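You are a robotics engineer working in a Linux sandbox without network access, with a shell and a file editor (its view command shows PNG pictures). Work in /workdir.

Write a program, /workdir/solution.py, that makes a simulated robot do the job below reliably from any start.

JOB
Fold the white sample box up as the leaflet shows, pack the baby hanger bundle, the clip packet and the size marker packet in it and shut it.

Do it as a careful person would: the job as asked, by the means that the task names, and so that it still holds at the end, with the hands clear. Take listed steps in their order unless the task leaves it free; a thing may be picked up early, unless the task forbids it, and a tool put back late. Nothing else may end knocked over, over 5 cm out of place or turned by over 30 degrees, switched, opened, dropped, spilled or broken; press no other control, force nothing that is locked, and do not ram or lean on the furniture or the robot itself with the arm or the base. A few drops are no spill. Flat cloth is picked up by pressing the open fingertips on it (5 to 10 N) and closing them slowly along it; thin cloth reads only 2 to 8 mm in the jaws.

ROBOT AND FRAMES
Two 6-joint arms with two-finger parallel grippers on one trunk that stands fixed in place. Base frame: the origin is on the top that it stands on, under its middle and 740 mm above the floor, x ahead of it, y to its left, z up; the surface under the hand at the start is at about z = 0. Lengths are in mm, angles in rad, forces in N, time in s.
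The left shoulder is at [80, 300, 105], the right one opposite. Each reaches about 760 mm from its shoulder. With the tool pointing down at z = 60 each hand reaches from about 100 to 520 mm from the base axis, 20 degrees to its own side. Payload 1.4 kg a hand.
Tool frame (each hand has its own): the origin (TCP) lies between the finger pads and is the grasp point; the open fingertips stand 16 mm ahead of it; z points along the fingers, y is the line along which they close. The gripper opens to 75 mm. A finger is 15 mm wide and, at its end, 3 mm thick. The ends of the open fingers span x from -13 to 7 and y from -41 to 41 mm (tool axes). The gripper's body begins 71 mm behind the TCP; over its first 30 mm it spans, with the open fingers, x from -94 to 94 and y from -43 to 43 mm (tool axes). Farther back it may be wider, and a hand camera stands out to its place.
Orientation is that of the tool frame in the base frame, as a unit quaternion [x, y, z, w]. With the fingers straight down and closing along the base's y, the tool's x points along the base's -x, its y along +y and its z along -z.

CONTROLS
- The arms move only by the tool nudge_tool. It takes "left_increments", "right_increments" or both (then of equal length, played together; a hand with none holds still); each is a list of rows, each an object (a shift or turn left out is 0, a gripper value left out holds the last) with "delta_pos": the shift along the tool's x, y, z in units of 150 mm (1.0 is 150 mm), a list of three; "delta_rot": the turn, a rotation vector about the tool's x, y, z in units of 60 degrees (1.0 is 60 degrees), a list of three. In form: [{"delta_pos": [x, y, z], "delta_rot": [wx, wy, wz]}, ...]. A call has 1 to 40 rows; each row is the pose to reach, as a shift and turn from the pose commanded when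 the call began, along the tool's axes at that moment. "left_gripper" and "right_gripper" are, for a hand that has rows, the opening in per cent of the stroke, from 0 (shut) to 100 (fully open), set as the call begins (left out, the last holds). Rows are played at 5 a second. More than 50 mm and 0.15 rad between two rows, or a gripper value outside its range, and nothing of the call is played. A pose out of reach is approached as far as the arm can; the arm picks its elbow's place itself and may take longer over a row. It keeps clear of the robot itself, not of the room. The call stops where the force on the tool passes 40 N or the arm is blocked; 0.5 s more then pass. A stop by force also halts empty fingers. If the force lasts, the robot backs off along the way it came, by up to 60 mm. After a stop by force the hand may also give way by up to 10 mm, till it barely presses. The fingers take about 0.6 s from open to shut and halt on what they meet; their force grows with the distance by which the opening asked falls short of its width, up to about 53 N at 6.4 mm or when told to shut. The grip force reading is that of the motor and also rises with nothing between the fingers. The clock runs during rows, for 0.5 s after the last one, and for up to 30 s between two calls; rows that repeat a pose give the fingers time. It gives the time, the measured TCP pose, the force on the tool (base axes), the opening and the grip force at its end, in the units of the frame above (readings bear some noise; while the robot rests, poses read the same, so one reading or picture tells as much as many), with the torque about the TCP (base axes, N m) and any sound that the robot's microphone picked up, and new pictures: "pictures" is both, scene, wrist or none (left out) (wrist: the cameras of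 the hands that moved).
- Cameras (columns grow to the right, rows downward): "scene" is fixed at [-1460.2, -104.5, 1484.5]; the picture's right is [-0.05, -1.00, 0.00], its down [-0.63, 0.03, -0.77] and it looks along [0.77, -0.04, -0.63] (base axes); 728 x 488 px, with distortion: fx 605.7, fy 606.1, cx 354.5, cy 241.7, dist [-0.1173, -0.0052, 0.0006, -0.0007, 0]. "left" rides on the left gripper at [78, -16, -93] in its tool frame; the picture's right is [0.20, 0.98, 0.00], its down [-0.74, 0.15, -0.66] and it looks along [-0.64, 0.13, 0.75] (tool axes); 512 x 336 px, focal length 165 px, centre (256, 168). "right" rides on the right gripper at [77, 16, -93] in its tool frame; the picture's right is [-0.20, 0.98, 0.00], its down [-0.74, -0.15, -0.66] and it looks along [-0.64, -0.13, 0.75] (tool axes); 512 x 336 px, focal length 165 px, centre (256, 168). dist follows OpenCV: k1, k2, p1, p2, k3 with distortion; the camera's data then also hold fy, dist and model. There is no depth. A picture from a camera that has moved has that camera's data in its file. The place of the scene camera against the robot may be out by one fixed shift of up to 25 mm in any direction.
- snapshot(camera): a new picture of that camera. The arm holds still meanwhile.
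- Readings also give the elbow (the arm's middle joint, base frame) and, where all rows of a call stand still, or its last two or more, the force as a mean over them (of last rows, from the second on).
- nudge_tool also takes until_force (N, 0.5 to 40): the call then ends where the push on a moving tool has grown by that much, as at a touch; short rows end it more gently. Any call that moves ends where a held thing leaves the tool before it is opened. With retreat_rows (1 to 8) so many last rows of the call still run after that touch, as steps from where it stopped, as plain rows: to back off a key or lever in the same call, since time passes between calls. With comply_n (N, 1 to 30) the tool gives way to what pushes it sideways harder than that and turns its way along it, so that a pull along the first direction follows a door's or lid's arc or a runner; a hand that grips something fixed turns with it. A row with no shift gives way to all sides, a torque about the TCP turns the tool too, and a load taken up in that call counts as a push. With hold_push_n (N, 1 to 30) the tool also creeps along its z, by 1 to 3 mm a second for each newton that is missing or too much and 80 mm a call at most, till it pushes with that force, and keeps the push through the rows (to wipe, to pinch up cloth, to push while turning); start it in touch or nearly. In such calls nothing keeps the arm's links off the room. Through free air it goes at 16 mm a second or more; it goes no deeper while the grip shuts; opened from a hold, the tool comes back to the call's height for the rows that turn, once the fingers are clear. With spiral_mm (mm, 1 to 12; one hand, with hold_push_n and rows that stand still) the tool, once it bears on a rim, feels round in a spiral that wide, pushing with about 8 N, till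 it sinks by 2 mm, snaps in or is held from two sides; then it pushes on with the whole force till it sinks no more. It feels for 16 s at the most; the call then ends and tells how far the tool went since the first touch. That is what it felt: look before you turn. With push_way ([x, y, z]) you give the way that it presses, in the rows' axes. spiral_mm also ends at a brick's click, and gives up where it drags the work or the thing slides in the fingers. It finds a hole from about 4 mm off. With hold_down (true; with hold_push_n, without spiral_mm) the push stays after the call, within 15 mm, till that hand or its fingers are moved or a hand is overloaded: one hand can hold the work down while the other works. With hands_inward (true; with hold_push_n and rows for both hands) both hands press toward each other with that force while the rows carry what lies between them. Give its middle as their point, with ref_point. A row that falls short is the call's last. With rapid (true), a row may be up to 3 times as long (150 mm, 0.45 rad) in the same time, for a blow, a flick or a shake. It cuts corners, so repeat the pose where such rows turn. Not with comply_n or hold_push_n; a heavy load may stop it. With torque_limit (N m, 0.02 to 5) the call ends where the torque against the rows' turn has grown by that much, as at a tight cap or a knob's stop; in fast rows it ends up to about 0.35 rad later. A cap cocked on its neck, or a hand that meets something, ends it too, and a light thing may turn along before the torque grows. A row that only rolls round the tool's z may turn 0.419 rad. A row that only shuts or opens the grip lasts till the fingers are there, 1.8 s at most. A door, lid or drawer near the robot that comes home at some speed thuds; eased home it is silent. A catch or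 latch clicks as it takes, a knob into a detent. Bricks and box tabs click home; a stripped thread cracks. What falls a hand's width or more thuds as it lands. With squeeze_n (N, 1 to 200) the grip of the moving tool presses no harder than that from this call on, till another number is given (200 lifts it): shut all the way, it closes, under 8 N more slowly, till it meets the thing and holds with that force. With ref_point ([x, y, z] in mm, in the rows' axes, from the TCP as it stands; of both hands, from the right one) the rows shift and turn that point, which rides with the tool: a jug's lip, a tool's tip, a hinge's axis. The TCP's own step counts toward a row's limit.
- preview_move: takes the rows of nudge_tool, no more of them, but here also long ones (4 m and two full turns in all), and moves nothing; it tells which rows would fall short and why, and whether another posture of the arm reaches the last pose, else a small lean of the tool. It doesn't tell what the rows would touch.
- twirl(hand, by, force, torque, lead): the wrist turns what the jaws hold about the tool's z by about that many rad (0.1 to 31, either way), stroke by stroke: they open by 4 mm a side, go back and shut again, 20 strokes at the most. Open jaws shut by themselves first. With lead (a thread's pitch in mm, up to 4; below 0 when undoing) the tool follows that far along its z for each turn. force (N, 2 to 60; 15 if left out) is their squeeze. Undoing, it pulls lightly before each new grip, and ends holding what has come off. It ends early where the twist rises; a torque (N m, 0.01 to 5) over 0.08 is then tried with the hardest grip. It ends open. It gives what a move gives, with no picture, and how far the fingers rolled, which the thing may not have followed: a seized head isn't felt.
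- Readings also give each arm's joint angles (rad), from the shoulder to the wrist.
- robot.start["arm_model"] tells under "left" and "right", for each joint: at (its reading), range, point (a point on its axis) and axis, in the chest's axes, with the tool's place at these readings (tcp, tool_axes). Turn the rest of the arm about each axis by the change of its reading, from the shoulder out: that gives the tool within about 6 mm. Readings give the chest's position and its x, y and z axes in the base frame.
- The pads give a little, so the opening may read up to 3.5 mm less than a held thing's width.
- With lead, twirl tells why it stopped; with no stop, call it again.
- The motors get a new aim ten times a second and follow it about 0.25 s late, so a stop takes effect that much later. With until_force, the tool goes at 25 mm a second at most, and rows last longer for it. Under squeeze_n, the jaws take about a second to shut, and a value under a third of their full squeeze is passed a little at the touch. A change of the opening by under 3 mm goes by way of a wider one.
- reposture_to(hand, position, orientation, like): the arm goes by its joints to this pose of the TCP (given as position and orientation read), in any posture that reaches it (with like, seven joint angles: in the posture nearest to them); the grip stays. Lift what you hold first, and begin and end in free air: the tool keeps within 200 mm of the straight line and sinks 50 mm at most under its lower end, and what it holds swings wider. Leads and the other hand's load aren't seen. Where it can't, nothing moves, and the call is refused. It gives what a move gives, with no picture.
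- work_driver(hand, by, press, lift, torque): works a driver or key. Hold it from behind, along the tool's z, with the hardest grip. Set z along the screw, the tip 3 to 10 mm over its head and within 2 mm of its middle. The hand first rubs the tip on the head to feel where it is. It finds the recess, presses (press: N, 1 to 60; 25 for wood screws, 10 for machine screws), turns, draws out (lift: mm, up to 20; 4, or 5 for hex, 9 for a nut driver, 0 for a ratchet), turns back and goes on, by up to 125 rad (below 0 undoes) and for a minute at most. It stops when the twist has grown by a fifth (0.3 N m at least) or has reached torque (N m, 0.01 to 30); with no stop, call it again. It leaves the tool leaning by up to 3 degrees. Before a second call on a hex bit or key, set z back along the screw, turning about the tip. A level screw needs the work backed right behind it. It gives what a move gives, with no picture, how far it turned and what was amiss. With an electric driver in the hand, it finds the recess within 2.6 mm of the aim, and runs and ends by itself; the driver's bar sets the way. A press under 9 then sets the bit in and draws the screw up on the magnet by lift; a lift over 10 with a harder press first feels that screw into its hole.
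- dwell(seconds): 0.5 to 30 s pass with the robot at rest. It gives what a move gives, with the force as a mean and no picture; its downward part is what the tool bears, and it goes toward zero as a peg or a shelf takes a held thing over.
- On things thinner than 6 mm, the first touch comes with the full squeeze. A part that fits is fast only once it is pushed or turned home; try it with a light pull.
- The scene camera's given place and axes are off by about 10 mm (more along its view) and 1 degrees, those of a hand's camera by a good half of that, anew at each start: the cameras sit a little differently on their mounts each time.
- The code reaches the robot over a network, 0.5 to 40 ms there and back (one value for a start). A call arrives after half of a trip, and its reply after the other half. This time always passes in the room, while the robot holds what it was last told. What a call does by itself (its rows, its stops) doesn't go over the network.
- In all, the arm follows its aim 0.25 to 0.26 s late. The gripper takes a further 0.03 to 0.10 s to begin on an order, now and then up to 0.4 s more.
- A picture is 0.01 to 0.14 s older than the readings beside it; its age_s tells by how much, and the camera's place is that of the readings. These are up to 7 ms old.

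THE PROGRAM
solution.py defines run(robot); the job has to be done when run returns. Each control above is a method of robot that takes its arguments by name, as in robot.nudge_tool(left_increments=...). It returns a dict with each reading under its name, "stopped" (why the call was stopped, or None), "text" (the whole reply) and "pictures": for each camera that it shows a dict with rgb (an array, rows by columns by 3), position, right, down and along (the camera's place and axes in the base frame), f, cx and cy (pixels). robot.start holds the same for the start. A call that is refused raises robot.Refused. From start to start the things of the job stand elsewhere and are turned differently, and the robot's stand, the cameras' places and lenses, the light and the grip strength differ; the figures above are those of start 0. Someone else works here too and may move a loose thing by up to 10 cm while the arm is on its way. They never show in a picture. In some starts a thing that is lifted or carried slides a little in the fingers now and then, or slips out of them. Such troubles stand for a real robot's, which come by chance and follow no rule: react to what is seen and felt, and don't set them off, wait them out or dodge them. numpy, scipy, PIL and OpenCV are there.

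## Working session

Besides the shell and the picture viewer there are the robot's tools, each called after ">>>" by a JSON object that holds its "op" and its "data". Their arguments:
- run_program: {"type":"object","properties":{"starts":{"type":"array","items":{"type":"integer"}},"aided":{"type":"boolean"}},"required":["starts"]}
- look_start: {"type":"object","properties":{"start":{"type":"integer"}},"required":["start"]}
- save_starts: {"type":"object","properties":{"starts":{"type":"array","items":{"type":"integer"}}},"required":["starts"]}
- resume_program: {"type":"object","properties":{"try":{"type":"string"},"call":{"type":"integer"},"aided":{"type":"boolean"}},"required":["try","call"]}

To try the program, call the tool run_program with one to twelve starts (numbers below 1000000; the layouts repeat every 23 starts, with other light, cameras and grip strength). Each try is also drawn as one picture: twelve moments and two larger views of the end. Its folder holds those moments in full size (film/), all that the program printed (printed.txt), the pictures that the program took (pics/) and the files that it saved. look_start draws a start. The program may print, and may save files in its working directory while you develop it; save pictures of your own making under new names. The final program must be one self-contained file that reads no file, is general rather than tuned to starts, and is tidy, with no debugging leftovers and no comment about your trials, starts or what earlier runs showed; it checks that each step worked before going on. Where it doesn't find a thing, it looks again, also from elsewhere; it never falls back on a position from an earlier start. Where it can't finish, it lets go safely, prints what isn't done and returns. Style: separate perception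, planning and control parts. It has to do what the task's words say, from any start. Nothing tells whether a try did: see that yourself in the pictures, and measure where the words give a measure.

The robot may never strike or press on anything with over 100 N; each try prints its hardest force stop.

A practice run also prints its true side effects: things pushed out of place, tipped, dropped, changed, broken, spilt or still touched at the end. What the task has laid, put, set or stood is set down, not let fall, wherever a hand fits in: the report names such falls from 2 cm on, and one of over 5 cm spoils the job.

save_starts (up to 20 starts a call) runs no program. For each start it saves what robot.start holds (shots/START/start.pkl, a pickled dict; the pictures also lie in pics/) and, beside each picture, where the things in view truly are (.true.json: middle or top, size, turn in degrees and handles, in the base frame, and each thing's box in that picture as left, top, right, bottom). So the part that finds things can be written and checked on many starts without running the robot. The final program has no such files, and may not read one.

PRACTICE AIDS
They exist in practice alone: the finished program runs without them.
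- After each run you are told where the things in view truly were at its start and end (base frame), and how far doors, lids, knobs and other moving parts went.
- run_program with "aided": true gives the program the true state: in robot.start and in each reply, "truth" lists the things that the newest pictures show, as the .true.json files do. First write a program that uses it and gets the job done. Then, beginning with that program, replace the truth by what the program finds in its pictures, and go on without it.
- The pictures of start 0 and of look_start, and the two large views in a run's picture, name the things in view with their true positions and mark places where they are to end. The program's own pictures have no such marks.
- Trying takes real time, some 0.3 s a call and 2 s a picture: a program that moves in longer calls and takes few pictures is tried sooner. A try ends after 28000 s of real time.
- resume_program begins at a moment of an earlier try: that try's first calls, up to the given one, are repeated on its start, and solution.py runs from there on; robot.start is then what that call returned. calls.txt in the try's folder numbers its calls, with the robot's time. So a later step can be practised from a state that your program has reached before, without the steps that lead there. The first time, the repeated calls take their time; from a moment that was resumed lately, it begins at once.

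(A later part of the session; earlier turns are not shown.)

```bash
cd /workdir && cat src/d_control.py src/e_looking.py; cat all.sh dev.sh; cat v/h.py
```

```text
# ======================================================================================
# Control
# ======================================================================================

FRICTION_BAND = np.radians([0.35, 0.9, 0.95, 0.85, 0.75, 0.75])
MOST_TRIM = np.radians(1.5)
ROW_SHIFT, ROW_TURN, ROW_GIVE, ROWS_A_SECOND, ROWS_A_CALL = 45.0, 8.0, 20.0, 5, 40
WRIST_LAG = 0.085
FULL_SQUEEZE = 200


class Stopped(Failure):
    """The robot ended a move at a jolt, or because something slid out from between the fingers."""


class Rig:
    """The link to the robot: it sends rows, and keeps the readings of both arms."""

    def __init__(self, robot, world):
        self.robot, self.world, self.clicks = robot, world, 0
        self.arms = {hand: Arm(self, hand) for hand in HANDS}
        self.wait(0.5)
        self.restart()

    def take(self, reply):
        for hand, arm in self.arms.items():
            arm.update(reply)
            self.world.bodies[hand] = standing_spheres(hand, arm.joints, arm.opening)
        self.clicks += sum(line.count('click') for line in reply['text'].splitlines() if 'heard' in line)
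        if reply['stopped']:
            self.restart()
        return reply

    def restart(self):
        for arm in self.arms.values():
            arm.restart()

    def wait(self, seconds):
        self.take(self.robot.dwell(seconds=seconds))

    def view(self, camera):
        """A picture, taken once the soft arm has come to rest."""
        self.wait(0.5)
        picture = self.robot.snapshot(camera=camera)['pictures'][camera]
        if camera not in HANDS:
            return View(picture, self.world.screens())
        arm = self.arms[camera]
        return View(picture, self.world.screens(camera), camera, arm.read, arm.opening)

    def nudge(self, rows, **options):
        """Play commanded poses, a list for each hand that moves."""
        for hand, poses in rows.items():
            steps = inverse(self.arms[hand].command) @ np.array(poses)
            turns = np.degrees(rotation_vector(steps[:, :3, :3])) / 60
            options[f'{hand}_increments'] = [{'delta_pos': (step[:3, 3] / 150).tolist(), 'delta_rot': turned.tolist()}
                                             for step, turned in zip(steps, turns)]
        try:
            reply = self.robot.nudge_tool(**options)
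        except self.robot.Refused as refusal:
            raise Failure(f'a move was refused: {refusal}')
        for hand, poses in rows.items():
            self.arms[hand].command = poses[-1]
        return self.take(reply)

    def send(self, rows, **options):
        """Play any number of rows. A stop is a Failure, and so is a row that falls short, as it ends the call."""
        count = max(map(len, rows.values()))
        rows = {hand: poses + poses[-1:] * (count - len(poses)) for hand, poses in rows.items()}
        for first in range(0, count, ROWS_A_CALL):
            reply = self.nudge({hand: poses[first:first + ROWS_A_CALL] for hand, poses in rows.items()}, **options)
            if reply['stopped']:
                raise Stopped(f'a move was {reply["stopped"]}')
            if 'short by' in reply['text']:
                self.recover_commands(rows)
                raise Failure('a move fell short')

    def recover_commands(self, hands):
        """After a row that fell short the commanded pose is unknown; any stop makes it the measured one."""
        for way in (-1, 1, -1, 1):
            if self.nudge({hand: [self.arms[hand].command @ shift(z=12 * way)] for hand in hands}, until_force=0.5)['stopped']:
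                break
        self.restart()


class Arm:
    """One arm, commanded in true poses: the errors of its readings, its friction and its give are made up for."""

    def __init__(self, rig, hand):
        self.rig, self.hand, self.trim = rig, hand, np.zeros(6)
        self.read = self.opening = self.force = self.moment = None
        self.goal = self.lead = self.give = self.command = None

    def update(self, reply):
        hand = self.hand
        rotation = Rotation.from_quat(reply[f'{hand}_orientation']).as_matrix()
        self.read = joints_for(hand, pose(rotation, reply[f'{hand}_position']))
        self.opening = reply[f'{hand}_grip_width']
        self.force, self.moment = np.array(reply[f'{hand}_ft_force']), np.array(reply[f'{hand}_moment'])

    def restart(self):
        """Take it that the arm is commanded to where it stands."""
        self.goal, self.lead, self.give = self.joints, np.zeros(6), np.zeros(6)
        self.command = tool_pose(self.hand, self.read)

    @property
    def errors(self):
        return self.rig.world.errors[self.hand]

    @property
    def joints(self):
        return self.read + joint_errors(self.hand, self.read, self.errors)

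    @property
    def tool(self):
        return base_error(self.hand, self.errors) @ tool_pose(self.hand, self.joints)

    @property
    def aim(self):
        return base_error(self.hand, self.errors) @ tool_pose(self.hand, self.goal)

    @property
    def pushing(self):
        return self.give.any()

    def postures(self, poses):
        postures = joints_for(self.hand, inverse(base_error(self.hand, self.errors)) @ np.asarray(poses))
        if np.isnan(postures).any():
            raise Failure(f'the {self.hand} hand cannot reach where it is needed')
        return postures

    def line(self, poses, speed=120.0, spin=35.0):
        """Joint angles, one set a row, along straight lines through the poses; the sluggish wrist is sent ahead."""
        rows, last = [], self.aim
        for target in np.reshape(poses, (-1, 4, 4)):
            distance, angle = gap(last, target)
            count = max(1, int(np.ceil(ROWS_A_SECOND * max(distance / speed, angle / spin) - 1e-6)))
            rows += [between(last, target, (k + 1) / count) for k in range(count)]
            last = target
        path = self.postures(rows)
        path[:-1, 3:] += WRIST_LAG * ROWS_A_SECOND * np.diff(path[:, 3:], axis=0)
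        return path

    def commands(self, path, push=None):
        """Commanded poses for a joint path. Push, a force and the point of the tool that exerts it, changes by steps."""
        rows, path = [], list(path)
        while path:
            q = path.pop(0)
            wanted = np.zeros(6) if push is None else joint_give(self.hand, q, *push)
            change = gap(*tool_pose(self.hand, q + np.array([self.give, wanted])))[0]
            self.give = wanted if change <= ROW_GIVE else self.give + (wanted - self.give) * ROW_GIVE / change
            if change > ROW_GIVE and not path:
                path = [q]
            self.goal, self.lead = q, np.clip(self.lead + 3 * (q - self.goal), -FRICTION_BAND, FRICTION_BAND)
            reading = q - joint_errors(self.hand, q, self.errors) + self.trim + self.lead + self.give
            target = tool_pose(self.hand, np.clip(reading, JOINT_LOW + 0.015, JOINT_HIGH - 0.015))
            last = rows[-1] if rows else self.command
            distance, angle = gap(last, target)
            count = int(max(distance / ROW_SHIFT, angle / ROW_TURN)) + 1
            rows += [between(last, target, (i + 1) / count) for i in range(count)]
        return rows

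    def play(self, path, opening=None, squeeze=None, push=None, hold=0):
        """Run along a joint path and stand for hold more rows; the jaws move as it begins."""
        rows, options = self.commands(path, push), {}
        if opening is not None:
            options[f'{self.hand}_gripper'] = float(np.clip(100 * opening / STROKE, 0, 100))
        if options or squeeze:
            options['squeeze_n'] = squeeze or FULL_SQUEEZE
        self.rig.send({self.hand: rows + rows[-1:] * hold}, **options)

    def move(self, poses, speed=120.0, spin=35.0, **options):
        self.play(self.line(poses, speed, spin), **options)

    def stay(self, **options):
        self.play([self.goal], **options)

    def travel(self, goal, opening=None, load=()):
        """Go through free air to a pose or a posture, and note for the next moves how far off the arm comes to rest."""
        goal = self.postures(goal) if goal.ndim == 2 else goal
        for _ in range(2):
            widest = max(self.opening, opening or 0)
            self.play(free_path(self.rig.world, self.hand, self.goal, goal, widest, load), opening, hold=1)
            if gap(self.tool, self.aim)[0] < 22:
                break
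            self.rig.recover_commands([self.hand])
        else:
            raise Failure(f'the {self.hand} hand does not get to where it is sent')
        self.trim = np.clip(self.trim + 0.7 * (self.goal - self.joints), -MOST_TRIM, MOST_TRIM)

    def land(self, target, way):
        """Set the fingertips down gently. They stay where they first touch, so a miss along a way is made good in the air."""
        offset = np.zeros(3)
        for attempt in range(3):
            if attempt:
                self.move([shift(z=12) @ self.aim, shift(*offset + 9 * Z) @ target], speed=60)
            self.move([shift(*offset + height * Z) @ target for height in (5, 1, -3)], speed=40)
            miss = (apply(self.tool, FINGERTIP) - apply(target, FINGERTIP)) @ way
            if abs(miss) < 2.2:
                break
            offset -= 0.8 * miss * way

    def lacking(self, target, point, ways):
        """The added force, along some ways, that should bring a point of the tool to where a pose has it."""
        ways, miss = np.array(ways), apply(target, point) - apply(self.tool, point)
        return ways.T @ np.linalg.solve(ways @ compliance(self.hand, self.joints, point) @ ways.T, ways @ miss)

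    def follow(self, target, force, limit, point=FINGERTIP, ways=(X, Y, Z), **options):
        """Move to a pose against a load. Gives the force that would have made the point of the tool arrive."""
        self.move(target, push=(force, point), **options)
        force = force + self.lacking(target, point, ways)
        return force * min(1.0, limit / max(np.linalg.norm(force), 1e-6))


# ======================================================================================
# Looking: from where, and what follows from it
# ======================================================================================

PAN_BEARINGS = {'right': (-75, -35, 5, 45), 'left': (-70, -30, 10)}
PAN_RANGE = {'right': (-100, 70), 'left': (-70, 100)}
CALIBRATION_VIEWS = {'right': (10, (130, 330)), 'left': (6, (200, 520))}


class Eyes:
    """Takes pictures from chosen places and keeps the world up to date."""

    def __init__(self, rig):
        self.rig, self.world, self.arms = rig, rig.world, rig.arms
        self.surveyed = []

    def pan(self, hand, spread=0):
        """Views all round from near the arm's base, starting with the nearest."""
        arm, views = self.arms[hand], []
        bearings = np.clip(np.array(PAN_BEARINGS[hand]) + spread, *PAN_RANGE[hand])
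        for bearing in bearings[::1 if np.degrees(arm.joints[0]) < bearings.mean() else -1]:
            arm.travel(pan_posture(hand, bearing), STROKE)
            views.append(self.rig.view(hand))
        return views

    def survey(self):
        """Find the blank and the leaflet, and learn from the blank's outline how far each arm's readings are off."""
        world, views = self.world, []
        for spread in (0, -18, 12):
            views += self.pan('right', spread)
            fit = find_blank(views, world.errors, work_place(480, -80, 0))
            if fit.agreement() > (0.75 if len(views) < 12 else 0.5):
                break
        else:
            raise Failure('the flat box is not to be seen')
        world.box, world.errors = fit.box, fit.errors
        self.surveyed = views + self.pan('left') + [self.rig.view('scene')]
        world.leaflet = find_leaflet(self.surveyed, world.errors, world.box, work_place(470, 285, -43), 140)
        for hand in ('right', 'left'):
            self.calibrate(hand)
            self.arms[hand].travel(rest_posture(hand))
        world.leaflet = find_leaflet(self.surveyed, world.errors, world.box, world.leaflet, 0)

    def calibrate(self, hand):
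        """Look at the flat box from the postures that tell most about a hand's errors; the right hand places the box."""
        world, arm, (count, distances) = self.world, self.arms[hand], CALIBRATION_VIEWS[hand]
        views = [view for view in self.surveyed if view.hand == hand]

        def unknowns():
            return Unknowns(world.box, world.errors, (), 30.0 if hand == 'right' else 0.3, views)

        def fitted(reaches):
            fit = Fit(unknowns(), views, world.leaflet, reaches)
            world.box, world.errors = fit.box, fit.errors
            return fit

        postures = view_postures(world, views[0], apply(world.box.place, (0, 60, 0)), arm.joints, distances, 90)
        gains = view_gains(world, views[0], unknowns(), postures)
        measures, taken = tip_measures(views[0], postures, world.box), []
        for _ in range(2):
            information, chosen = fitted((18, 10, 4)).information, []
            for _ in range(count // 2):
                chosen.append(best_view(information, gains, measures, view_costs(postures, arm.joints, taken, 0.03)))
                information = information + gains[chosen[-1]]
                taken.append(postures[chosen[-1]])
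            while chosen:
                arm.travel(postures[chosen.pop(travel_cost(postures[chosen], arm.joints).argmin())], STROKE)
                views.append(self.rig.view(hand))
                self.surveyed.append(views[-1])
        if fitted((12, 6, 3, 2, 2)).agreement() < 0.5:
            raise Failure(f'the pictures of the {hand} hand do not agree on where the box is')

    def read(self, views, spans):
        """Fit the box to some views; where they do not show it as expected, search round that place."""
        world = self.world
        sights = [card_sight(view, world.errors, placed_shape(world.leaflet, LEAFLET)) for view in views]
        fit = read_box(sights, world.errors, world.box, world.leaflet, spans)
        for box in (world.box, world.box.folded(dict.fromkeys(spans, 0.0)))[:1 + bool(spans)]:
            if fit.agreement() < 0.62:
                place = search_place(sights, box.shape(), box.place, *((130, 35, 14) if len(views) < 4 else (240, 60, 18)), 3)[0]
                fit = max(fit, read_box(sights, world.errors, world.box.moved(place), world.leaflet, spans), key=Fit.agreement)
        return fit

    def camera(self, hand):
        """A view of a hand's camera with the jaws open, from which others can be imagined."""
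        return next(view for view in self.surveyed if view.hand == hand)

    def look(self, spans=None, hand='right'):
        """Measure the box's place and the creases in spans, from as many places as that takes."""
        world, arm, camera, spans = self.world, self.arms[hand], self.camera(hand), spans or {}
        wanted = {'x': 1.0, 'y': 1.0, 'yaw': 0.4} | dict.fromkeys(spans, 2.5)
        views, taken, earlier = [self.rig.view(hand)], [arm.joints], []
        for more in range(3, -1, -1):
            refits = [Fit(Unknowns(each.box, world.errors, each.creases), views, world.leaflet, (6, 4, 2)) for each in earlier]
            fit = max([self.read(views, spans)] + refits, key=lambda each: each.agreement() - 0.02 * (each in refits))
            earlier = [fit]
            sure = all(fit.doubt[name] < most for name, most in wanted.items())
            agreed = fit.agreement() > 0.6 and all(fit.agreement(name) > 0.42 for name in spans)
            surprise = max([abs(fit.box.angles[name] - world.box.angles[name]) for name in spans], default=-1)
            if not more or (sure and agreed and len(views) > (surprise >= 0) + (surprise > 20)):
                break
            box = fit.box if fit.agreement() > 0.4 else world.box
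            unknowns = Unknowns(box, world.errors, fit.creases)
            focus = np.mean([box.crease(name)[:3, 3] for name in spans] + [box.place[:3, 3]], 0)
            postures = view_postures(world, camera, focus, arm.joints, (140, 300), 24 + more)
            measures = np.diag([1 / wanted.get(name, 1e3) for name in unknowns.names])
            information = fit.information if agreed else unknowns.prior
            taken.append(postures[best_view(information, view_gains(world, camera, unknowns, postures), measures,
                                            view_costs(postures, arm.joints, taken, 0.5))])
            with contextlib.suppress(Failure):
                arm.travel(taken[-1], STROKE)
            views.append(self.rig.view(hand))
            spans = {name: min(110, span * (1.5 if fit.agreement(name) < 0.42 else 1)) for name, span in spans.items()}
        if fit.agreement() < 0.4:
            raise Failure('the box is not to be seen')
        world.box = fit.box

    def glance(self, hand):
        """Make sure, just before touching the box, that it still lies where it was seen."""
        world = self.world
        fit = Fit(Unknowns(world.box, world.errors, loose_creases(world.box), 6.0), [self.rig.view(hand)], world.leaflet, (14, 8, 4, 2))
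        distance, angle = gap(fit.box.place, world.box.place)
        if fit.weights.sum() > 40 and (fit.agreement() < 0.35 or distance > 7 or angle > 3):
            raise Failure('the box is not where it was')

    def spot(self, name, views, hidden_by=()):
        """Note where some views show a thing. Tells whether any does."""
        sights = [item_sight(view, self.world.errors, name, hidden_by) for view in views]
        spots = [(size * (1 if sight.view.hand else 0.3), index, place)
                 for index, sight in enumerate(sights) for size, place in item_spots(sight, name)]
        for _, index, guess in sorted(spots, key=lambda spot: -spot[0])[:4]:
            place = find_item(sights[index], name, guess, 30)
            if place is not None:
                self.world.items[name] = place
                return True
        return False

    def search(self, name, hands=HANDS):
        """Look all round for a thing."""
        for spread in (0, 20, -20):
            for hand in hands:
                self.arms[other_hand(hand)].travel(rest_posture(other_hand(hand)))
                if self.spot(name, self.pan(hand, spread)):
                    return
            if self.spot(name, [self.rig.view('scene')]):
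                return
        raise Failure(f'the {name} is not to be seen')

    def check(self, hand, name):
        """Measure a thing's place from just above where it was seen. Tells whether the hand could stay there for that."""
        world, view = self.world, self.rig.view(hand)
        sight = item_sight(view, world.errors, name, placed_shape(world.box.place, world.box.shape()[1:]))
        place = find_item(sight, name, world.items[name], 25)
        if place is not None:
            world.items[name] = place
        elif not self.spot(name, [view]) and not still_there(sight, name, world.items[name]):
            self.search(name, (hand, other_hand(hand)))
            return False
        return True

    def inspect(self, hand, name):
        """Measure a thing's place from as near and as steep as a hand's camera gets."""
        arm = self.arms[hand]
        arm.travel(steep_view(self.world, self.camera(hand), self.world.items[name][:3, 3], arm.joints), STROKE)
        self.check(hand, name)
#!/bin/sh
export OPENBLAS_NUM_THREADS=1
echo $* | tr ' ' '\n' | xargs -P2 -I{} sh -c 'python3 exp/fake.py {} blind > v/o{}.txt 2>&1'
for k in $*; do echo "$k: $(grep -v '^[0-9]* END' v/o$k.txt | cut -c1-110 | tail -4 | tr '\n' '|') high: $(grep -a -B3 'choice \([4-9]\|[0-9][0-9][0-9]*\)\.' v/fake$k/full.txt | grep -a '>\|choice' | grep -av '> pin\|> rest' | awk '/>/{a=$3" "$4" "$5} /choice/{if ($3>=4) printf "%s:%s; ",a,$3}')"; done
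#!/bin/sh
# usage: dev.sh "python statements for CFG" [experiment file]
cd /workdir; cat src/[a-g]_*.py exp/dev.py $2 > solution.py; echo "CFG.update($1)" >> solution.py; python3 -m py_compile solution.py
import os;os.chdir('/workdir/v');import sys;sys.path.insert(0,'/workdir/v');sys.path.insert(0,'/workdir')
from solution import *
import solution as S;print=S._print
def CK(folder,n=None):
    folder=folder if '/' in folder else '/workdir/runs/'+folder
    f=sorted(glob.glob(folder+'/ck/*'));f=[x for x in f if n is None or int(x[-8:-4])<=n][-1]
    ck=pickle.load(open(f,'rb'));w=World();set_state(w,ck['world']);D.th=ck['th'];D.G=ck['G']
    for h,a in ck['arms'].items(): w.bodies[h]=standing_spheres(h,a['read']+joint_errors(h,a['read'],w.errors[h]),a['opening'])
    return w,ck
def why(c,w,n=3):
    q=joints_for(c.hand,c.tools);m=joint_margin(q);K=c.key_costs(w)
    for i in np.argsort(K.sum(1)+c.dislikes-1e-3*m.min(1))[:n]:
        print(c.options[i],'cost',K[i],'margin',m[i].round());k=m[i].argmin();print('    q',np.degrees(q[i,k]).round(),'clear',[int(w.clearance(c.hand,q[i,k],key.opening,key.box,key.touched)) for k,key in enumerate(c.keys) if m[i,k]>-80],'own',self_clearance(c.hand,q[i]).round())
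def overlay(v,w,boxes,scale=2,names=None):
    im=cv2.resize(v.rgb[...,::-1].copy(),None,fx=scale,fy=scale,interpolation=cv2.INTER_CUBIC);C=v.camera(w.errors)
    for b,col in zip(boxes,((0,0,255),(0,255,0),(255,0,0))):
        e=Edges(v,C,b.frames(),w.leaflet)
        for p,o in zip(e.pixels,e.outline): cv2.circle(im,tuple(((p+.5)*scale).astype(int)),2 if o else 1,col,-1)
    cv2.putText(im,str(v.n),(5,20),0,.7,(0,255,255),2);return im
def sheet(ims,name='/workdir/v/o.png',cols=2):
    ims=ims+[np.zeros_like(ims[0])]*(-len(ims)%cols);cv2.imwrite(name,np.vstack([np.hstack(ims[i:i+cols]) for i in range(0,len(ims),cols)]))
def hit(w,hand,tool,opening,box,touched=()):
    c,r=arm_spheres(hand,joints_for(hand,tool),opening);out=[]
    for (name,panel),frame in zip(PANELS.items(),box.frames()):
        if name not in touched: d=panel.distance(frame,c)-r;out.append((round(d.min()),name,int(d.argmin())))
    for name,d in (('leaflet',leaflet_distance(c,w.leaflet)-r),('other',sphere_distance(c,w.bodies[other_hand(hand)])-r-20),('pole',sphere_distance(c,POLE_SPHERES)-r),('table',c[:,2]-r)): out.append((round(d.min()),name,int(d.argmin())))
    return sorted(out)[:2]
```

```bash
cd /workdir && grep -an "meet the robot" runs/073_start*/full.txt | cut -c1-330 | head -12; grep -an "== 11" runs/073_start90/full.txt; awk '/== 11/{f=1} f' runs/073_start90/full.txt | cut -c1-250 | head -50; ls runs/073_start90/ck | tail -3
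```

```text
runs/073_start79/full.txt:676:785   !! right hand out of reach, approached as far as the arm can: row 5 (row 5: the arm would meet the robot's body; short by 6.0 mm and 0.07 rad)
runs/073_start79/full.txt:677:786   !! right hand out of reach, approached as far as the arm can: row 1 (row 1: the arm would meet the robot's body; short by 12.0 mm and 0.0 rad)
runs/073_start79/full.txt:694:801   !! right hand out of reach, approached as far as the arm can: row 4 (row 4: the arm would meet the robot's body; short by 4.0 mm and 0.035 rad)
runs/073_start79/full.txt:695:802   !! right hand out of reach, approached as far as the arm can: row 1 (row 1: the arm would meet the robot's body; short by 12.0 mm and 0.0 rad)
runs/073_start79/full.txt:713:819   !! right hand out of reach, approached as far as the arm can: row 5 (row 5: the arm would meet the robot's body; short by 5.0 mm and 0.07 rad)
runs/073_start79/full.txt:714:820   !! right hand out of reach, approached as far as the arm can: row 1 (row 1: the arm would meet the robot's body; short by 12.0 mm and 0.0 rad)
runs/073_start79/full.txt:731:835   !! right hand out of reach, approached as far as the arm can: row 4 (row 4: the arm would meet the robot's body; short by 7.0 mm and 0.087 rad)
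runs/073_start79/full.txt:732:836   !! right hand out of reach, approached as far as the arm can: row 1 (row 1: the arm would meet the robot's body; short by 11.0 mm and 0.0 rad)
runs/073_start90/full.txt:802:919   !! left hand out of reach, approached as far as the arm can: row 13 (row 13: the arm would meet the robot's body; short by 7.0 mm and 0.157 rad)
runs/073_start90/full.txt:814:926   !! left hand out of reach, approached as far as the arm can: row 21 (row 21: the arm would meet the robot's body; short by 13.0 mm and 0.052 rad)
runs/073_start90/full.txt:826:933   !! left hand out of reach, approached as far as the arm can: row 23 (row 23: the arm would meet the robot's body; short by 5.0 mm and 0.087 rad)
runs/073_start90/full.txt:838:940   !! left hand out of reach, approached as far as the arm can: row 8 (row 8: the arm would meet the robot's body; short by 11.0 mm and 0.07 rad)
795:914 == 11 pack the things t1542
914 == 11 pack the things t1542
914  > rest right
915   r:travel:2114 tip[-291 48 127] e[-1 3 2]1d F[1 4 -3] g75.0 
915  > drag left baby hanger bundle
916   l:travel:2114 tip[-40 640 64] e[1 -2 -2]1d F[-1 0 2] g75.0 
918    check baby hanger bundle (-35 182 39) err(0.5 2.0 0.4)
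918    choice 4.5 (np.float64(2.0775957627289685), array([ 85.9, 172.9,   8. ]), array([ 37.6, -46.8,  -0. ]), 5, 95)
919   !! left hand out of reach, approached as far as the arm can: row 13 (row 13: the arm would meet the robot's body; short by 7.0 mm and 0.157 rad)
920   l:travel:2114 tip[-4 697 64] e[0 0 0]0d F[0 -1 0] g0.1 
920 trying again, as a move fell short
920  > back_off right
920  > back_off left
921   l:back_off:2355 tip[-4 696 66] e[0 -1 1]1d F[-1 -1 1] g22.1 
922   l:back_off:2357 tip[3 694 133] e[2 -4 -1]2d F[-2 1 -3] g22.1 
922  > rest right
922  > drag left baby hanger bundle
923   l:travel:2114 tip[55 688 52] e[0 -2 0]2d F[-1 0 2] g75.1 
925    check baby hanger bundle (-34 181 38) err(-0.2 1.1 -0.5)
925    choice 4.2 (np.float64(2.200592670101088), array([ 86.2, 171.9,   8. ]), array([ 36.9, -47.3,  -0. ]), 5, -60)
926   !! left hand out of reach, approached as far as the arm can: row 21 (row 21: the arm would meet the robot's body; short by 13.0 mm and 0.052 rad)
927   l:travel:2114 tip[7 690 64] e[0 0 0]0d F[0 1 0] g0.1 
927 trying again, as a move fell short
927  > back_off right
927  > back_off left
928   l:back_off:2355 tip[6 690 64] e[-1 0 0]0d F[2 0 -1] g22.0 
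929   l:back_off:2357 tip[4 689 134] e[-4 -6 0]1d F[1 1 -2] g22.0 
929  > rest right
929  > drag left baby hanger bundle
930   l:travel:2114 tip[-22 670 79] e[-4 -3 -1]1d F[2 0 2] g74.4 
932    check baby hanger bundle (-35 182 38) err(0.1 2.3 -0.5)
932    choice 4.6 (np.float64(2.1363319363250026), array([ 85.7, 173.1,   8. ]), array([ 36.9, -47.3,  -0. ]), 5, 95)
933   !! left hand out of reach, approached as far as the arm can: row 23 (row 23: the arm would meet the robot's body; short by 5.0 mm and 0.087 rad)
934   l:travel:2114 tip[2 699 66] e[0 0 0]0d F[0 0 0] g0.0 
934 trying again, as a move fell short
934  > back_off right
934  > back_off left
935   l:back_off:2355 tip[4 698 67] e[2 -1 1]1d F[-1 -1 -1] g22.0 
936   l:back_off:2357 tip[5 703 137] e[1 -2 1]1d F[-2 1 -4] g22.0 
936  > rest right
936  > drag left baby hanger bundle
937   l:travel:2114 tip[57 695 55] e[2 4 3]2d F[-2 -2 1] g75.0 
939    check baby hanger bundle (-34 183 39) err(1.0 1.6 0.4)
939    choice 4.4 (np.float64(2.0329963384237475), array([ 86.6, 172.9,   8. ]), array([ 37.6, -46.8,  -0. ]), 5, 95)
940   !! left hand out of reach, approached as far as the arm can: row 8 (row 8: the arm would meet the robot's body; short by 11.0 mm and 0.07 rad)
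941   l:travel:2114 tip[3 684 62] e[0 0 0]0d F[0 0 0] g0.0 
941 trying again, as a move fell short
941  > back_off right
941  > back_off left
942   l:back_off:2355 tip[2 683 62] e[-1 0 0]0d F[1 0 1] g21.8 
943   l:back_off:2357 tip[5 685 132] e[-1 -5 1]2d F[-3 1 -3] g21.8 
1052.pkl
1065.pkl
1066.pkl
```

```bash
cd /workdir && cat exp/dev.py | cut -c1-260 | head -120
```

```text
# ---------------- development wrapper ----------------
import pickle,os,sys,time,traceback,glob
np.set_printoptions(suppress=True,precision=1,linewidth=220)
CFG=dict(first=0,last=99,resume=None)
def I(v): return '['+' '.join(str(int(round(x))) for x in v)+']'
def NM(t): return t['name'].replace('white sample box','').replace('lid flap','tuck').strip() or 'box'
def AB(n): return ''.join(w[0] for w in n.split())
def UV(T): p=apply(turn(Z,43),T[:3,3]);return '(%.0f %.0f %.0f)'%(p[0],p[1],yaw_of(T))
class D: G=np.eye(4);n=0;th={};clock=0;log=[];shown={};job=None;brief=[];lines=open('full.txt','w')
def say(*a,brief=False):
    t=' '.join(map(str,a));D.lines.write(f'{D.n} {t}\n');D.lines.flush()
    if brief: D.brief.append(f'{D.n} {t}'[:200])
_print=print
def print(*a): say(*a,brief=True)
class Proxy:
    def __init__(s,r): s.r=r;s.start=r.start;s.Refused=r.Refused;s.note(r.start)
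    def note(s,r):
        if r.get('truth'): D.th=D.th|{NM(t):t for t in r['truth']}
        D.clock=r.get('clock',D.clock)
    def __getattr__(s,k):
        def f(**a):
            r=getattr(s.r,k)(**a);D.n+=1;s.note(r)
            for l in r['text'].split('\n'):
                if 'heard' in l or 'short by' in l: say('  !!',l[:170],brief='click' not in l)
            return r
        return f
def true_box():
    b=D.th.get('box')
    return b and Box(D.G@flat_pose(*b['centre'][:2],b['yaw']),{n:t['now'] for n,t in D.th.items() if 'now' in t and n in PANELS})
def true_place(n): t=D.th.get(n);return t and D.G@flat_pose(*t['centre'][:2],t['yaw'])
def tell(tag,a):
    tb=true_box() or a.rig.world.box
    if not tb: return
    Bi=inverse(tb.place);R=Bi[:3,:3];T=a.tool
    ch={n:v for n,v in tb.angles.items() if abs(v-D.shown.get(n,0))>1.0};D.shown.update(ch)
    bs=UV(tb.place)+(f" t{D.th['box']['tilt']}" if D.th.get('box',{}).get('tilt') else '')
    say(f"  {a.hand[0]}:{tag} tip{I(apply(Bi@T,FINGERTIP))} e{I(R@(T[:3,3]-a.aim[:3,3]))}{gap(T,a.aim)[1]:.0f}d F{I(R@a.force)} g{a.opening:.1f}",bs if bs!=D.shown.get('bs') else '',*[f'{AB(n)}={v:.0f}' for n,v in ch.items()]);D.shown['bs']=bs
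def patch(cls,name):
    def deco(f):
        old=getattr(cls,name);setattr(cls,name,lambda *a,**k:f(old,*a,**k))
    return deco
@patch(Rig,'send')
def _(old,s,rows,**o):
    fr=[f for f in traceback.extract_stack() if f.name not in('<lambda>','_','play','move','stay','follow','send','nudge','persist')][-1]
    try: old(s,rows,**o)
    finally:
        for h in rows: tell(f'{fr.name}:{fr.lineno}',s.arms[h])
@patch(Rig,'view')
def _(old,s,camera):
    v=old(s,camera);v.n=D.n;w=s.world
    rec=dict(n=D.n,camera=camera,picture=D.pic|{'rgb':cv2.imencode('.png',v.rgb)[1]},screens=v.screens,joints=v.joints,opening=s.arms[camera].opening if v.hand else 0,th=D.th)
    os.makedirs('views',exist_ok=True);pickle.dump(rec,open(f'views/{D.n:04d}.pkl','wb'));return v
@patch(View,'__init__')
def _(old,s,picture,*a,**k): D.pic=dict(picture);old(s,picture,*a,**k)
def state(w): return dict(box=w.box and (w.box.place,w.box.angles),leaflet=w.leaflet,items=dict(w.items),errors=dict(w.errors))
def box_error(b):
    t=true_box()
    if not t: return '',False
    d=inverse(t.place)@b.place;e={n:b.angles[n]-t.angles[n] for n in CREASES}
    bad=np.hypot(*d[:2,3])>5 or abs(yaw_of(d))>2 or max(abs(v) for n,v in e.items() if n not in('wall top','inner wall'))>10 or abs(e['wall top']+e['inner wall'])>12
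    return 'err(%.1f %.1f %.1f) '%(d[0,3],d[1,3],yaw_of(d))+' '.join(f'{AB(n)}{t.angles[n]:.0f}{v:+.0f}' for n,v in e.items() if abs(v)>2.5),bad
@patch(Eyes,'read')
def _(old,s,views,spans):
    t=time.process_time();st=state(s.world);f=old(s,views,spans);D.fit=f
    D.log.append(dict(kind='read',views=[v.n for v in views],spans=spans,world=st,th=D.th));pickle.dump(D.log,open('log.pkl','wb'))
    say('   read',[v.n for v in views],'agree %.2f/%.0f'%(f.agreement(),f.weights.sum()),'doubt',*['%s%.1f'%(AB(n) if n!='yaw' else 'w',v) for n,v in f.doubt.items() if n in spans or n in('x','y','yaw')],box_error(f.box)[0],'cpu%.1f'%(time.process_time()-t));r
@patch(Eyes,'look')
def _(old,s,*a,**k):
    old(s,*a,**k);txt,bad=box_error(s.world.box)
    if bad: say('BAD look',txt,brief=True)
@patch(Eyes,'glance')
def _(old,s,hand):
    D.log.append(dict(kind='glance',views=[D.n+2],spans={},world=state(s.world),th=D.th));old(s,hand)
def item_error(w,name):
    t=true_place(name)
    if t is None or name not in w.items: return ''
    d=inverse(t)@w.items[name];return 'err(%.1f %.1f %.1f)'%(d[0,3],d[1,3],wrap(2*yaw_of(d))/2 if ITEMS[name].solid else yaw_of(d))
@patch(Eyes,'check')
def _(old,s,hand,name):
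    D.log.append(dict(kind='check',views=[D.n+2],name=name,world=state(s.world),th=D.th));r=old(s,hand,name);say('   check',name,UV(s.world.items[name]),item_error(s.world,name));return r
@patch(Eyes,'spot')
def _(old,s,name,views,*a):
    D.log.append(dict(kind='spot',views=[v.n for v in views],name=name,world=state(s.world),th=D.th))
    r=old(s,name,views,*a);say('   spot',name,r,UV(s.world.items[name]) if r else '',item_error(s.world,name));return r
@patch(Eyes,'calibrate')
def _(old,s,hand):
    w=s.world;r=old(s,hand);say(' calibrated',hand,w.errors[hand],box_error(w.box)[0])
    if hand=='right' and true_box(): D.G=w.box.place@inverse(true_box().place)
_fl=find_leaflet
def find_leaflet(*a):
    r=_fl(*a);t=true_place('leaflet')
    if t is not None:
        say(' leaflet',UV(r),UV(t))
        if gap(r,t)[0]>25 or gap(r,t)[1]>6:
            say('BAD leaflet',UV(r),UV(t),brief=True)
    return r
@patch(Choice,'best')
def _(old,s,*a,**k):
    r=old(s,*a,**k)
    if len(a)==1 and traceback.extract_stack()[-3].name=="choose": say('   choice %.1f'%r[0],r[1])
    return r
for _n in [n for n in vars(Hands) if n[0]!='_' and n not in('choose','approach','expect','pinch','take_panel','leave_panel','take_wall','leave_wall','pin_for','hover','persist','lift_off','let_go','roll_up','level','bear_lid','hinge_gap')]:
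    @patch(Hands,_n)
    def _(old,s,*a,**k):
        checkpoint(old.__name__);say(' >',old.__name__,*[x if isinstance(x,(str,int,float)) else UV(x) if getattr(x,'shape',0)==(4,4) else getattr(x,'hand','') for x in a]);return old(s,*a,**k)
def checkpoint(tag):
    j=D.job;os.makedirs('ck',exist_ok=True)
    pickle.dump(dict(n=D.n,step=D.step,tag=tag,world=state(j.world),th=D.th,clicks=j.rig.clicks,G=D.G,home=D.home,surveyed=[v.n for v in j.eyes.surveyed],arms={h:{k:v for k,v in vars(a).items() if k!='rig'} for h,a in j.rig.arms.items()}),open(f'ck/{D.n:04d}.p
def load_view(folder,n):
    r=pickle.load(open(f'{folder}/views/{n:04d}.pkl','rb'));v=View(r['picture']|{'rgb':cv2.imdecode(r['picture']['rgb'],1)},r['screens'],r['camera'] if r['camera'] in HANDS else None,r['joints'],r['opening']);v.n=n;return v
def set_state(w,st): w.box=st['box'] and Box(*st['box']);w.leaflet=st['leaflet'];w.items=dict(st['items']);w.errors=dict(st['errors'])
def run(robot):
    t0=time.time();D.step=0;D.home=os.getcwd();ck=None
    resumed=robot.start['clock']>1
    if CFG['resume'] and resumed:
        rs=CFG['resume'] if isinstance(CFG['resume'],list) else [CFG['resume']];cks=[pickle.load(open('/workdir/runs/%s/ck/%04d.pkl'%r[:2],'rb')) for r in rs]
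        i=np.argmin([sum(np.linalg.norm(tool_pose(h,c['arms'][h]['read'])[:3,3]-robot.start[h+'_position']) for h in HANDS) for c in cks]);ck=cks[i];D.n=ck['n'];D.th=ck['th']
        if len(rs[i])>2: CFG['rlast']=rs[i][2]
```

```bash
cd /workdir && awk '/== 11/{f=1} f' runs/073_start90/full.txt | cut -c1-200 | sed -n '51,$p' | grep -av "back_off\|> rest" | head -90; sed -n '660,680p' runs/073_start79/full.txt | cut -c1-200
```

```text
943  > drag left baby hanger bundle
944   l:travel:2114 tip[53 687 52] e[-3 -3 0]1d F[-1 -2 1] g74.7 
946    check baby hanger bundle (-35 182 39) err(0.1 2.3 0.4)
946    choice 4.5 (np.float64(2.1062988440602726), array([ 85.5, 172.9,   8. ]), array([ 37.6, -46.8,  -0. ]), 5, 95)
947   !! left hand out of reach, approached as far as the arm can: row 8 (row 8: the arm would meet the robot's body; short by 9.0 mm and 0.052 rad)
948   l:travel:2114 tip[0 685 62] e[0 0 0]0d F[1 1 0] g0.3 
948 trying again, as a move fell short
950  > drag left baby hanger bundle
951   l:travel:2114 tip[55 685 53] e[1 -5 1]1d F[-2 0 1] g75.2 
953    check baby hanger bundle (-33 182 39) err(0.7 0.3 0.4)
953    choice 4.0 (np.float64(2.0873969878113927), array([ 87.2, 171.8,   8. ]), array([ 37.6, -46.8,  -0. ]), 5, -60)
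954   !! left hand out of reach, approached as far as the arm can: row 20 (row 20: the arm would meet the robot's body; short by 16.0 mm and 0.087 rad)
955   l:travel:2114 tip[9 689 63] e[0 0 0]0d F[0 1 0] g0.0 
955 trying again, as a move fell short
957  > drag left baby hanger bundle
958   l:travel:2114 tip[-17 674 79] e[-1 1 -1]1d F[1 0 1] g75.0 
960    check baby hanger bundle (-34 182 38) err(0.0 1.4 -0.7)
960    choice 4.5 (np.float64(2.1700804036260717), array([ 86.2, 172.4,   8. ]), array([ 36.7, -47.4,  -0. ]), 5, 95)
961   !! left hand out of reach, approached as far as the arm can: row 23 (row 23: the arm would meet the robot's body; short by 7.0 mm and 0.14 rad)
962   l:travel:2114 tip[1 696 67] e[0 0 0]0d F[1 -1 -1] g0.0 
962 trying again, as a move fell short
964  > drag left baby hanger bundle
965   l:travel:2114 tip[59 696 53] e[4 6 1]2d F[-1 -1 2] g75.0 
967    check baby hanger bundle (-34 182 39) err(0.8 1.5 0.2)
967    choice 4.4 (np.float64(2.0571703757519586), array([ 86.5, 172.8,   8. ]), array([ 37.5, -46.9,  -0. ]), 5, 95)
968   !! left hand out of reach, approached as far as the arm can: row 8 (row 8: the arm would meet the robot's body; short by 10.0 mm and 0.07 rad)
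969   l:travel:2114 tip[3 686 61] e[0 0 0]0d F[0 1 0] g0.0 
969 trying again, as a move fell short
971 FAIL step 11 Failure('8 tries did not do it')
971 == 12 shut the lid t1675
972   l:travel:2114 tip[279 750 126] e[0 -6 0]1d F[-4 1 -2] g75.1 
972  > slide (435 -35 20)
973   r:travel:2114 tip[-107 -32 85] e[4 -3 -1]1d F[-2 6 -3] g35.8 
976   r:take_wall:2599 tip[-109 -27 38] e[2 2 2]0d F[0 -1 3] g35.8 
977   r:pinch:2346 tip[-113 -27 37] e[2 1 1]0d F[0 0 2] g1.8 (606 -53 28)
978   r:slide:2608 tip[-113 -27 37] e[-1 2 1]0d F[0 -3 2] g1.8 (436 -35 19)
979   r:slide:2610 tip[-113 -27 37] e[0 1 1]0d F[-2 1 0] g28.2 
980   r:slide:2611 tip[-111 -29 88] e[2 -1 0]1d F[-2 0 -3] g28.2 
982    read [982] agree 0.88/86 doubt x0.8 y1.1 w0.3 err(0.1 -0.6 -0.2) wt81+9 iw98-9 cpu0.1
983   r:travel:2114 tip[-28 -54 132] e[-1 0 -2]1d F[-3 0 -2] g74.7 
985    read [982, 985] agree 0.91/254 doubt x0.6 y0.7 w0.1 err(0.2 -0.9 -0.1) wt81+9 iw98-9 cpu0.1
985  > push_lid
985    choice 0.4 Style(along=-60, lean=30, flip=1)
986   r:travel:2114 tip[59 -138 42] e[-1 -2 3]1d F[-2 4 0] g0.0 
989   r:push_lid:2701 tip[59 -97 16] e[-1 2 -3]1d F[2 -6 0] g0.0 (433 -33 19)
989  > swing_flat_lid
989    choice 0.2 LidWay(along=30, yaw=-15, roll=80, pitches=(25, 25))
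990   l:travel:2114 tip[29 279 56] e[-2 -5 1]1d F[1 0 3] g0.1 
990  > swing_lid  138.0
991   l:bear_lid:2617 tip[30 282 53] e[-1 -2 -2]0d F[0 -1 2] g0.1 
992   l:bear_lid:2617 tip[33 268 96] e[3 -2 4]1d F[1 0 -3] g0.1  bw=34
993   l:bear_lid:2617 tip[32 250 125] e[1 0 0]0d F[1 -1 -3] g0.1 (434 -34 19) bw=41
994   l:bear_lid:2617 tip[31 224 155] e[0 1 1]1d F[-2 4 -2] g0.1  l=2
995   l:bear_lid:2617 tip[32 193 180] e[2 2 2]0d F[-1 5 -1] g0.1 (435 -33 19) t3 bw=56
996   l:bear_lid:2617 tip[33 158 199] e[2 2 5]1d F[-1 5 -2] g0.1 (435 -35 19) t10
997   l:bear_lid:2617 tip[33 121 213] e[2 3 10]1d F[-1 7 -2] g0.1 (435 -35 19) t13 bw=65 l=4
998   l:bear_lid:2617 tip[34 83 218] e[2 1 13]2d F[-1 7 -3] g0.1 (436 -35 20) t14 bw=75 l=6
999   l:bear_lid:2617 tip[34 54 215] e[3 -1 14]2d F[-1 8 -1] g0.1  bw=84
1000   l:bear_lid:2617 tip[34 26 204] e[3 -3 12]2d F[-2 9 -1] g0.1 (436 -35 19) t14 bw=90 l=13
1001   l:bear_lid:2617 tip[34 2 179] e[4 -2 2]1d F[-2 9 0] g0.1 (435 -34 19) t11 l=32 rbe=90
1002   l:bear_lid:2617 tip[34 -17 150] e[4 0 -8]2d F[-3 12 -2] g0.1 (435 -34 19) t10 l=50
1002      ff [0.  3.1]
1003   l:bear_lid:2617 tip[34 -18 153] e[4 -1 -4]2d F[-1 2 1] g0.1 (435 -34 19) t11 l=49
1003      ff [0.  2.4]
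1004   l:bear_lid:2617 tip[33 -2 128] e[6 -2 -13]2d F[3 -12 3] g0.1 (435 -35 20) l=56
1004      ff [-1.1 -1.3]
1005   l:bear_lid:2617 tip[28 17 129] e[4 -2 4]1d F[3 -9 1] g0.1 (435 -36 20) l=50
1005      ff [-1.4 -1.1]
1006   l:bear_lid:2617 tip[24 34 116] e[4 0 4]1d F[0 0 -2] g0.1  bw=89
1006      ff [-1.3 -0.1]
1007   l:bear_lid:2617 tip[22 43 113] e[4 0 9]1d F[1 6 -1] g0.1  l=48
1007      ff [-1.3  2.2]
1007  > land_on_hinge  
1008   l:bear_lid:2617 tip[23 69 96] e[4 0 7]1d F[-1 11 -2] g58.2 (435 -37 20) lbe=90
1008      ff [-1.3  4. ]
1008    hinge gap 11.7
1009   l:bear_lid:2617 tip[23 70 95] e[4 1 7]1d F[0 -1 2] g58.2 
1009      ff [-1.2  5.8]
1009    hinge gap 11.0
1010   l:bear_lid:2617 tip[23 69 88] e[4 0 -1]1d F[0 6 0] g58.2  bw=90 l=50
1010      ff [-1.1  5.7]
1010    hinge gap 6.1
1010    hinge gap 6.1
1010    hinge gap 6.1
1011   l:bear_lid:2617 tip[23 67 74] e[5 6 -5]2d F[0 12 2] g58.3 (435 -36 20) l=62
1011      ff [-1.   5.9]
1011    hinge gap -2.0
1011  > pin
1012   l:pin:2380 tip[24 68 74] e[5 6 -5]2d F[0 13 3] g58.3 (435 -37 20)
1013   r:push_lid:2703 tip[61 -139 41] e[1 -1 1]1d F[-2 6 -1] g0.0 
767   r:take_wall:2599 tip[-110 1 32] e[1 3 -3]1d F[0 -3 2] g35.8 
768   r:pinch:2346 tip[-114 0 32] e[1 1 -3]0d F[0 -1 1] g2.0 (702 -65 52)
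769   r:slide:2608 tip[-113 -1 34] e[0 -2 -1]1d F[1 -4 1] g2.0 (590 -82 30)
770   r:slide:2610 tip[-113 -1 34] e[0 -2 -1]1d F[2 -4 0] g28.0 
771   r:slide:2611 tip[-114 -4 86] e[-1 -5 -2]1d F[1 0 -2] g28.0 
773    read [773] agree 0.83/86 doubt x0.8 y1.3 w0.4 err(-0.1 -4.1 -0.1) wt81+9 iw98-9 cpu0.1
774   r:travel:2114 tip[-35 11 85] e[0 0 1]1d F[1 -4 2] g75.0 
776    read [773, 776] agree 0.87/174 doubt x0.5 y0.9 w0.2 err(0.1 -1.1 0.1) wt81+9 iw98-9 lbe85-4 cpu0.1
776  > stroke tuck
776    choice 6.7 Style(along=28, lean=-15, flip=0)
777   r:travel:2114 tip[26 356 23] e[-1 0 -1]1d F[1 -2 2] g75.0 
780   r:roll_up:2427 tip[26 356 23] e[-1 0 -1]1d F[0 -1 2] g62.0 
781   r:land:2128 tip[28 351 7] e[1 1 8]1d F[0 -2 11] g62.0 
782   r:level:2411 tip[27 353 6] e[0 3 4]1d F[1 -2 18] g61.7 
783   r:level:2411 tip[27 352 6] e[0 2 4]1d F[1 1 16] g61.9 
784   r:roll_up:2434 tip[27 347 6] e[-1 4 4]1d F[1 4 20] g53.5 (588 -82 30) t=1
785   !! right hand out of reach, approached as far as the arm can: row 5 (row 5: the arm would meet the robot's body; short by 6.0 mm and 0.07 rad)
786   !! right hand out of reach, approached as far as the arm can: row 1 (row 1: the arm would meet the robot's body; short by 12.0 mm and 0.0 rad)
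786   r:roll_up:2438 tip[29 348 15] e[0 0 0]0d F[-2 1 6] g45.2  t=17
786 trying again, as a move fell short
786  > back_off right
```

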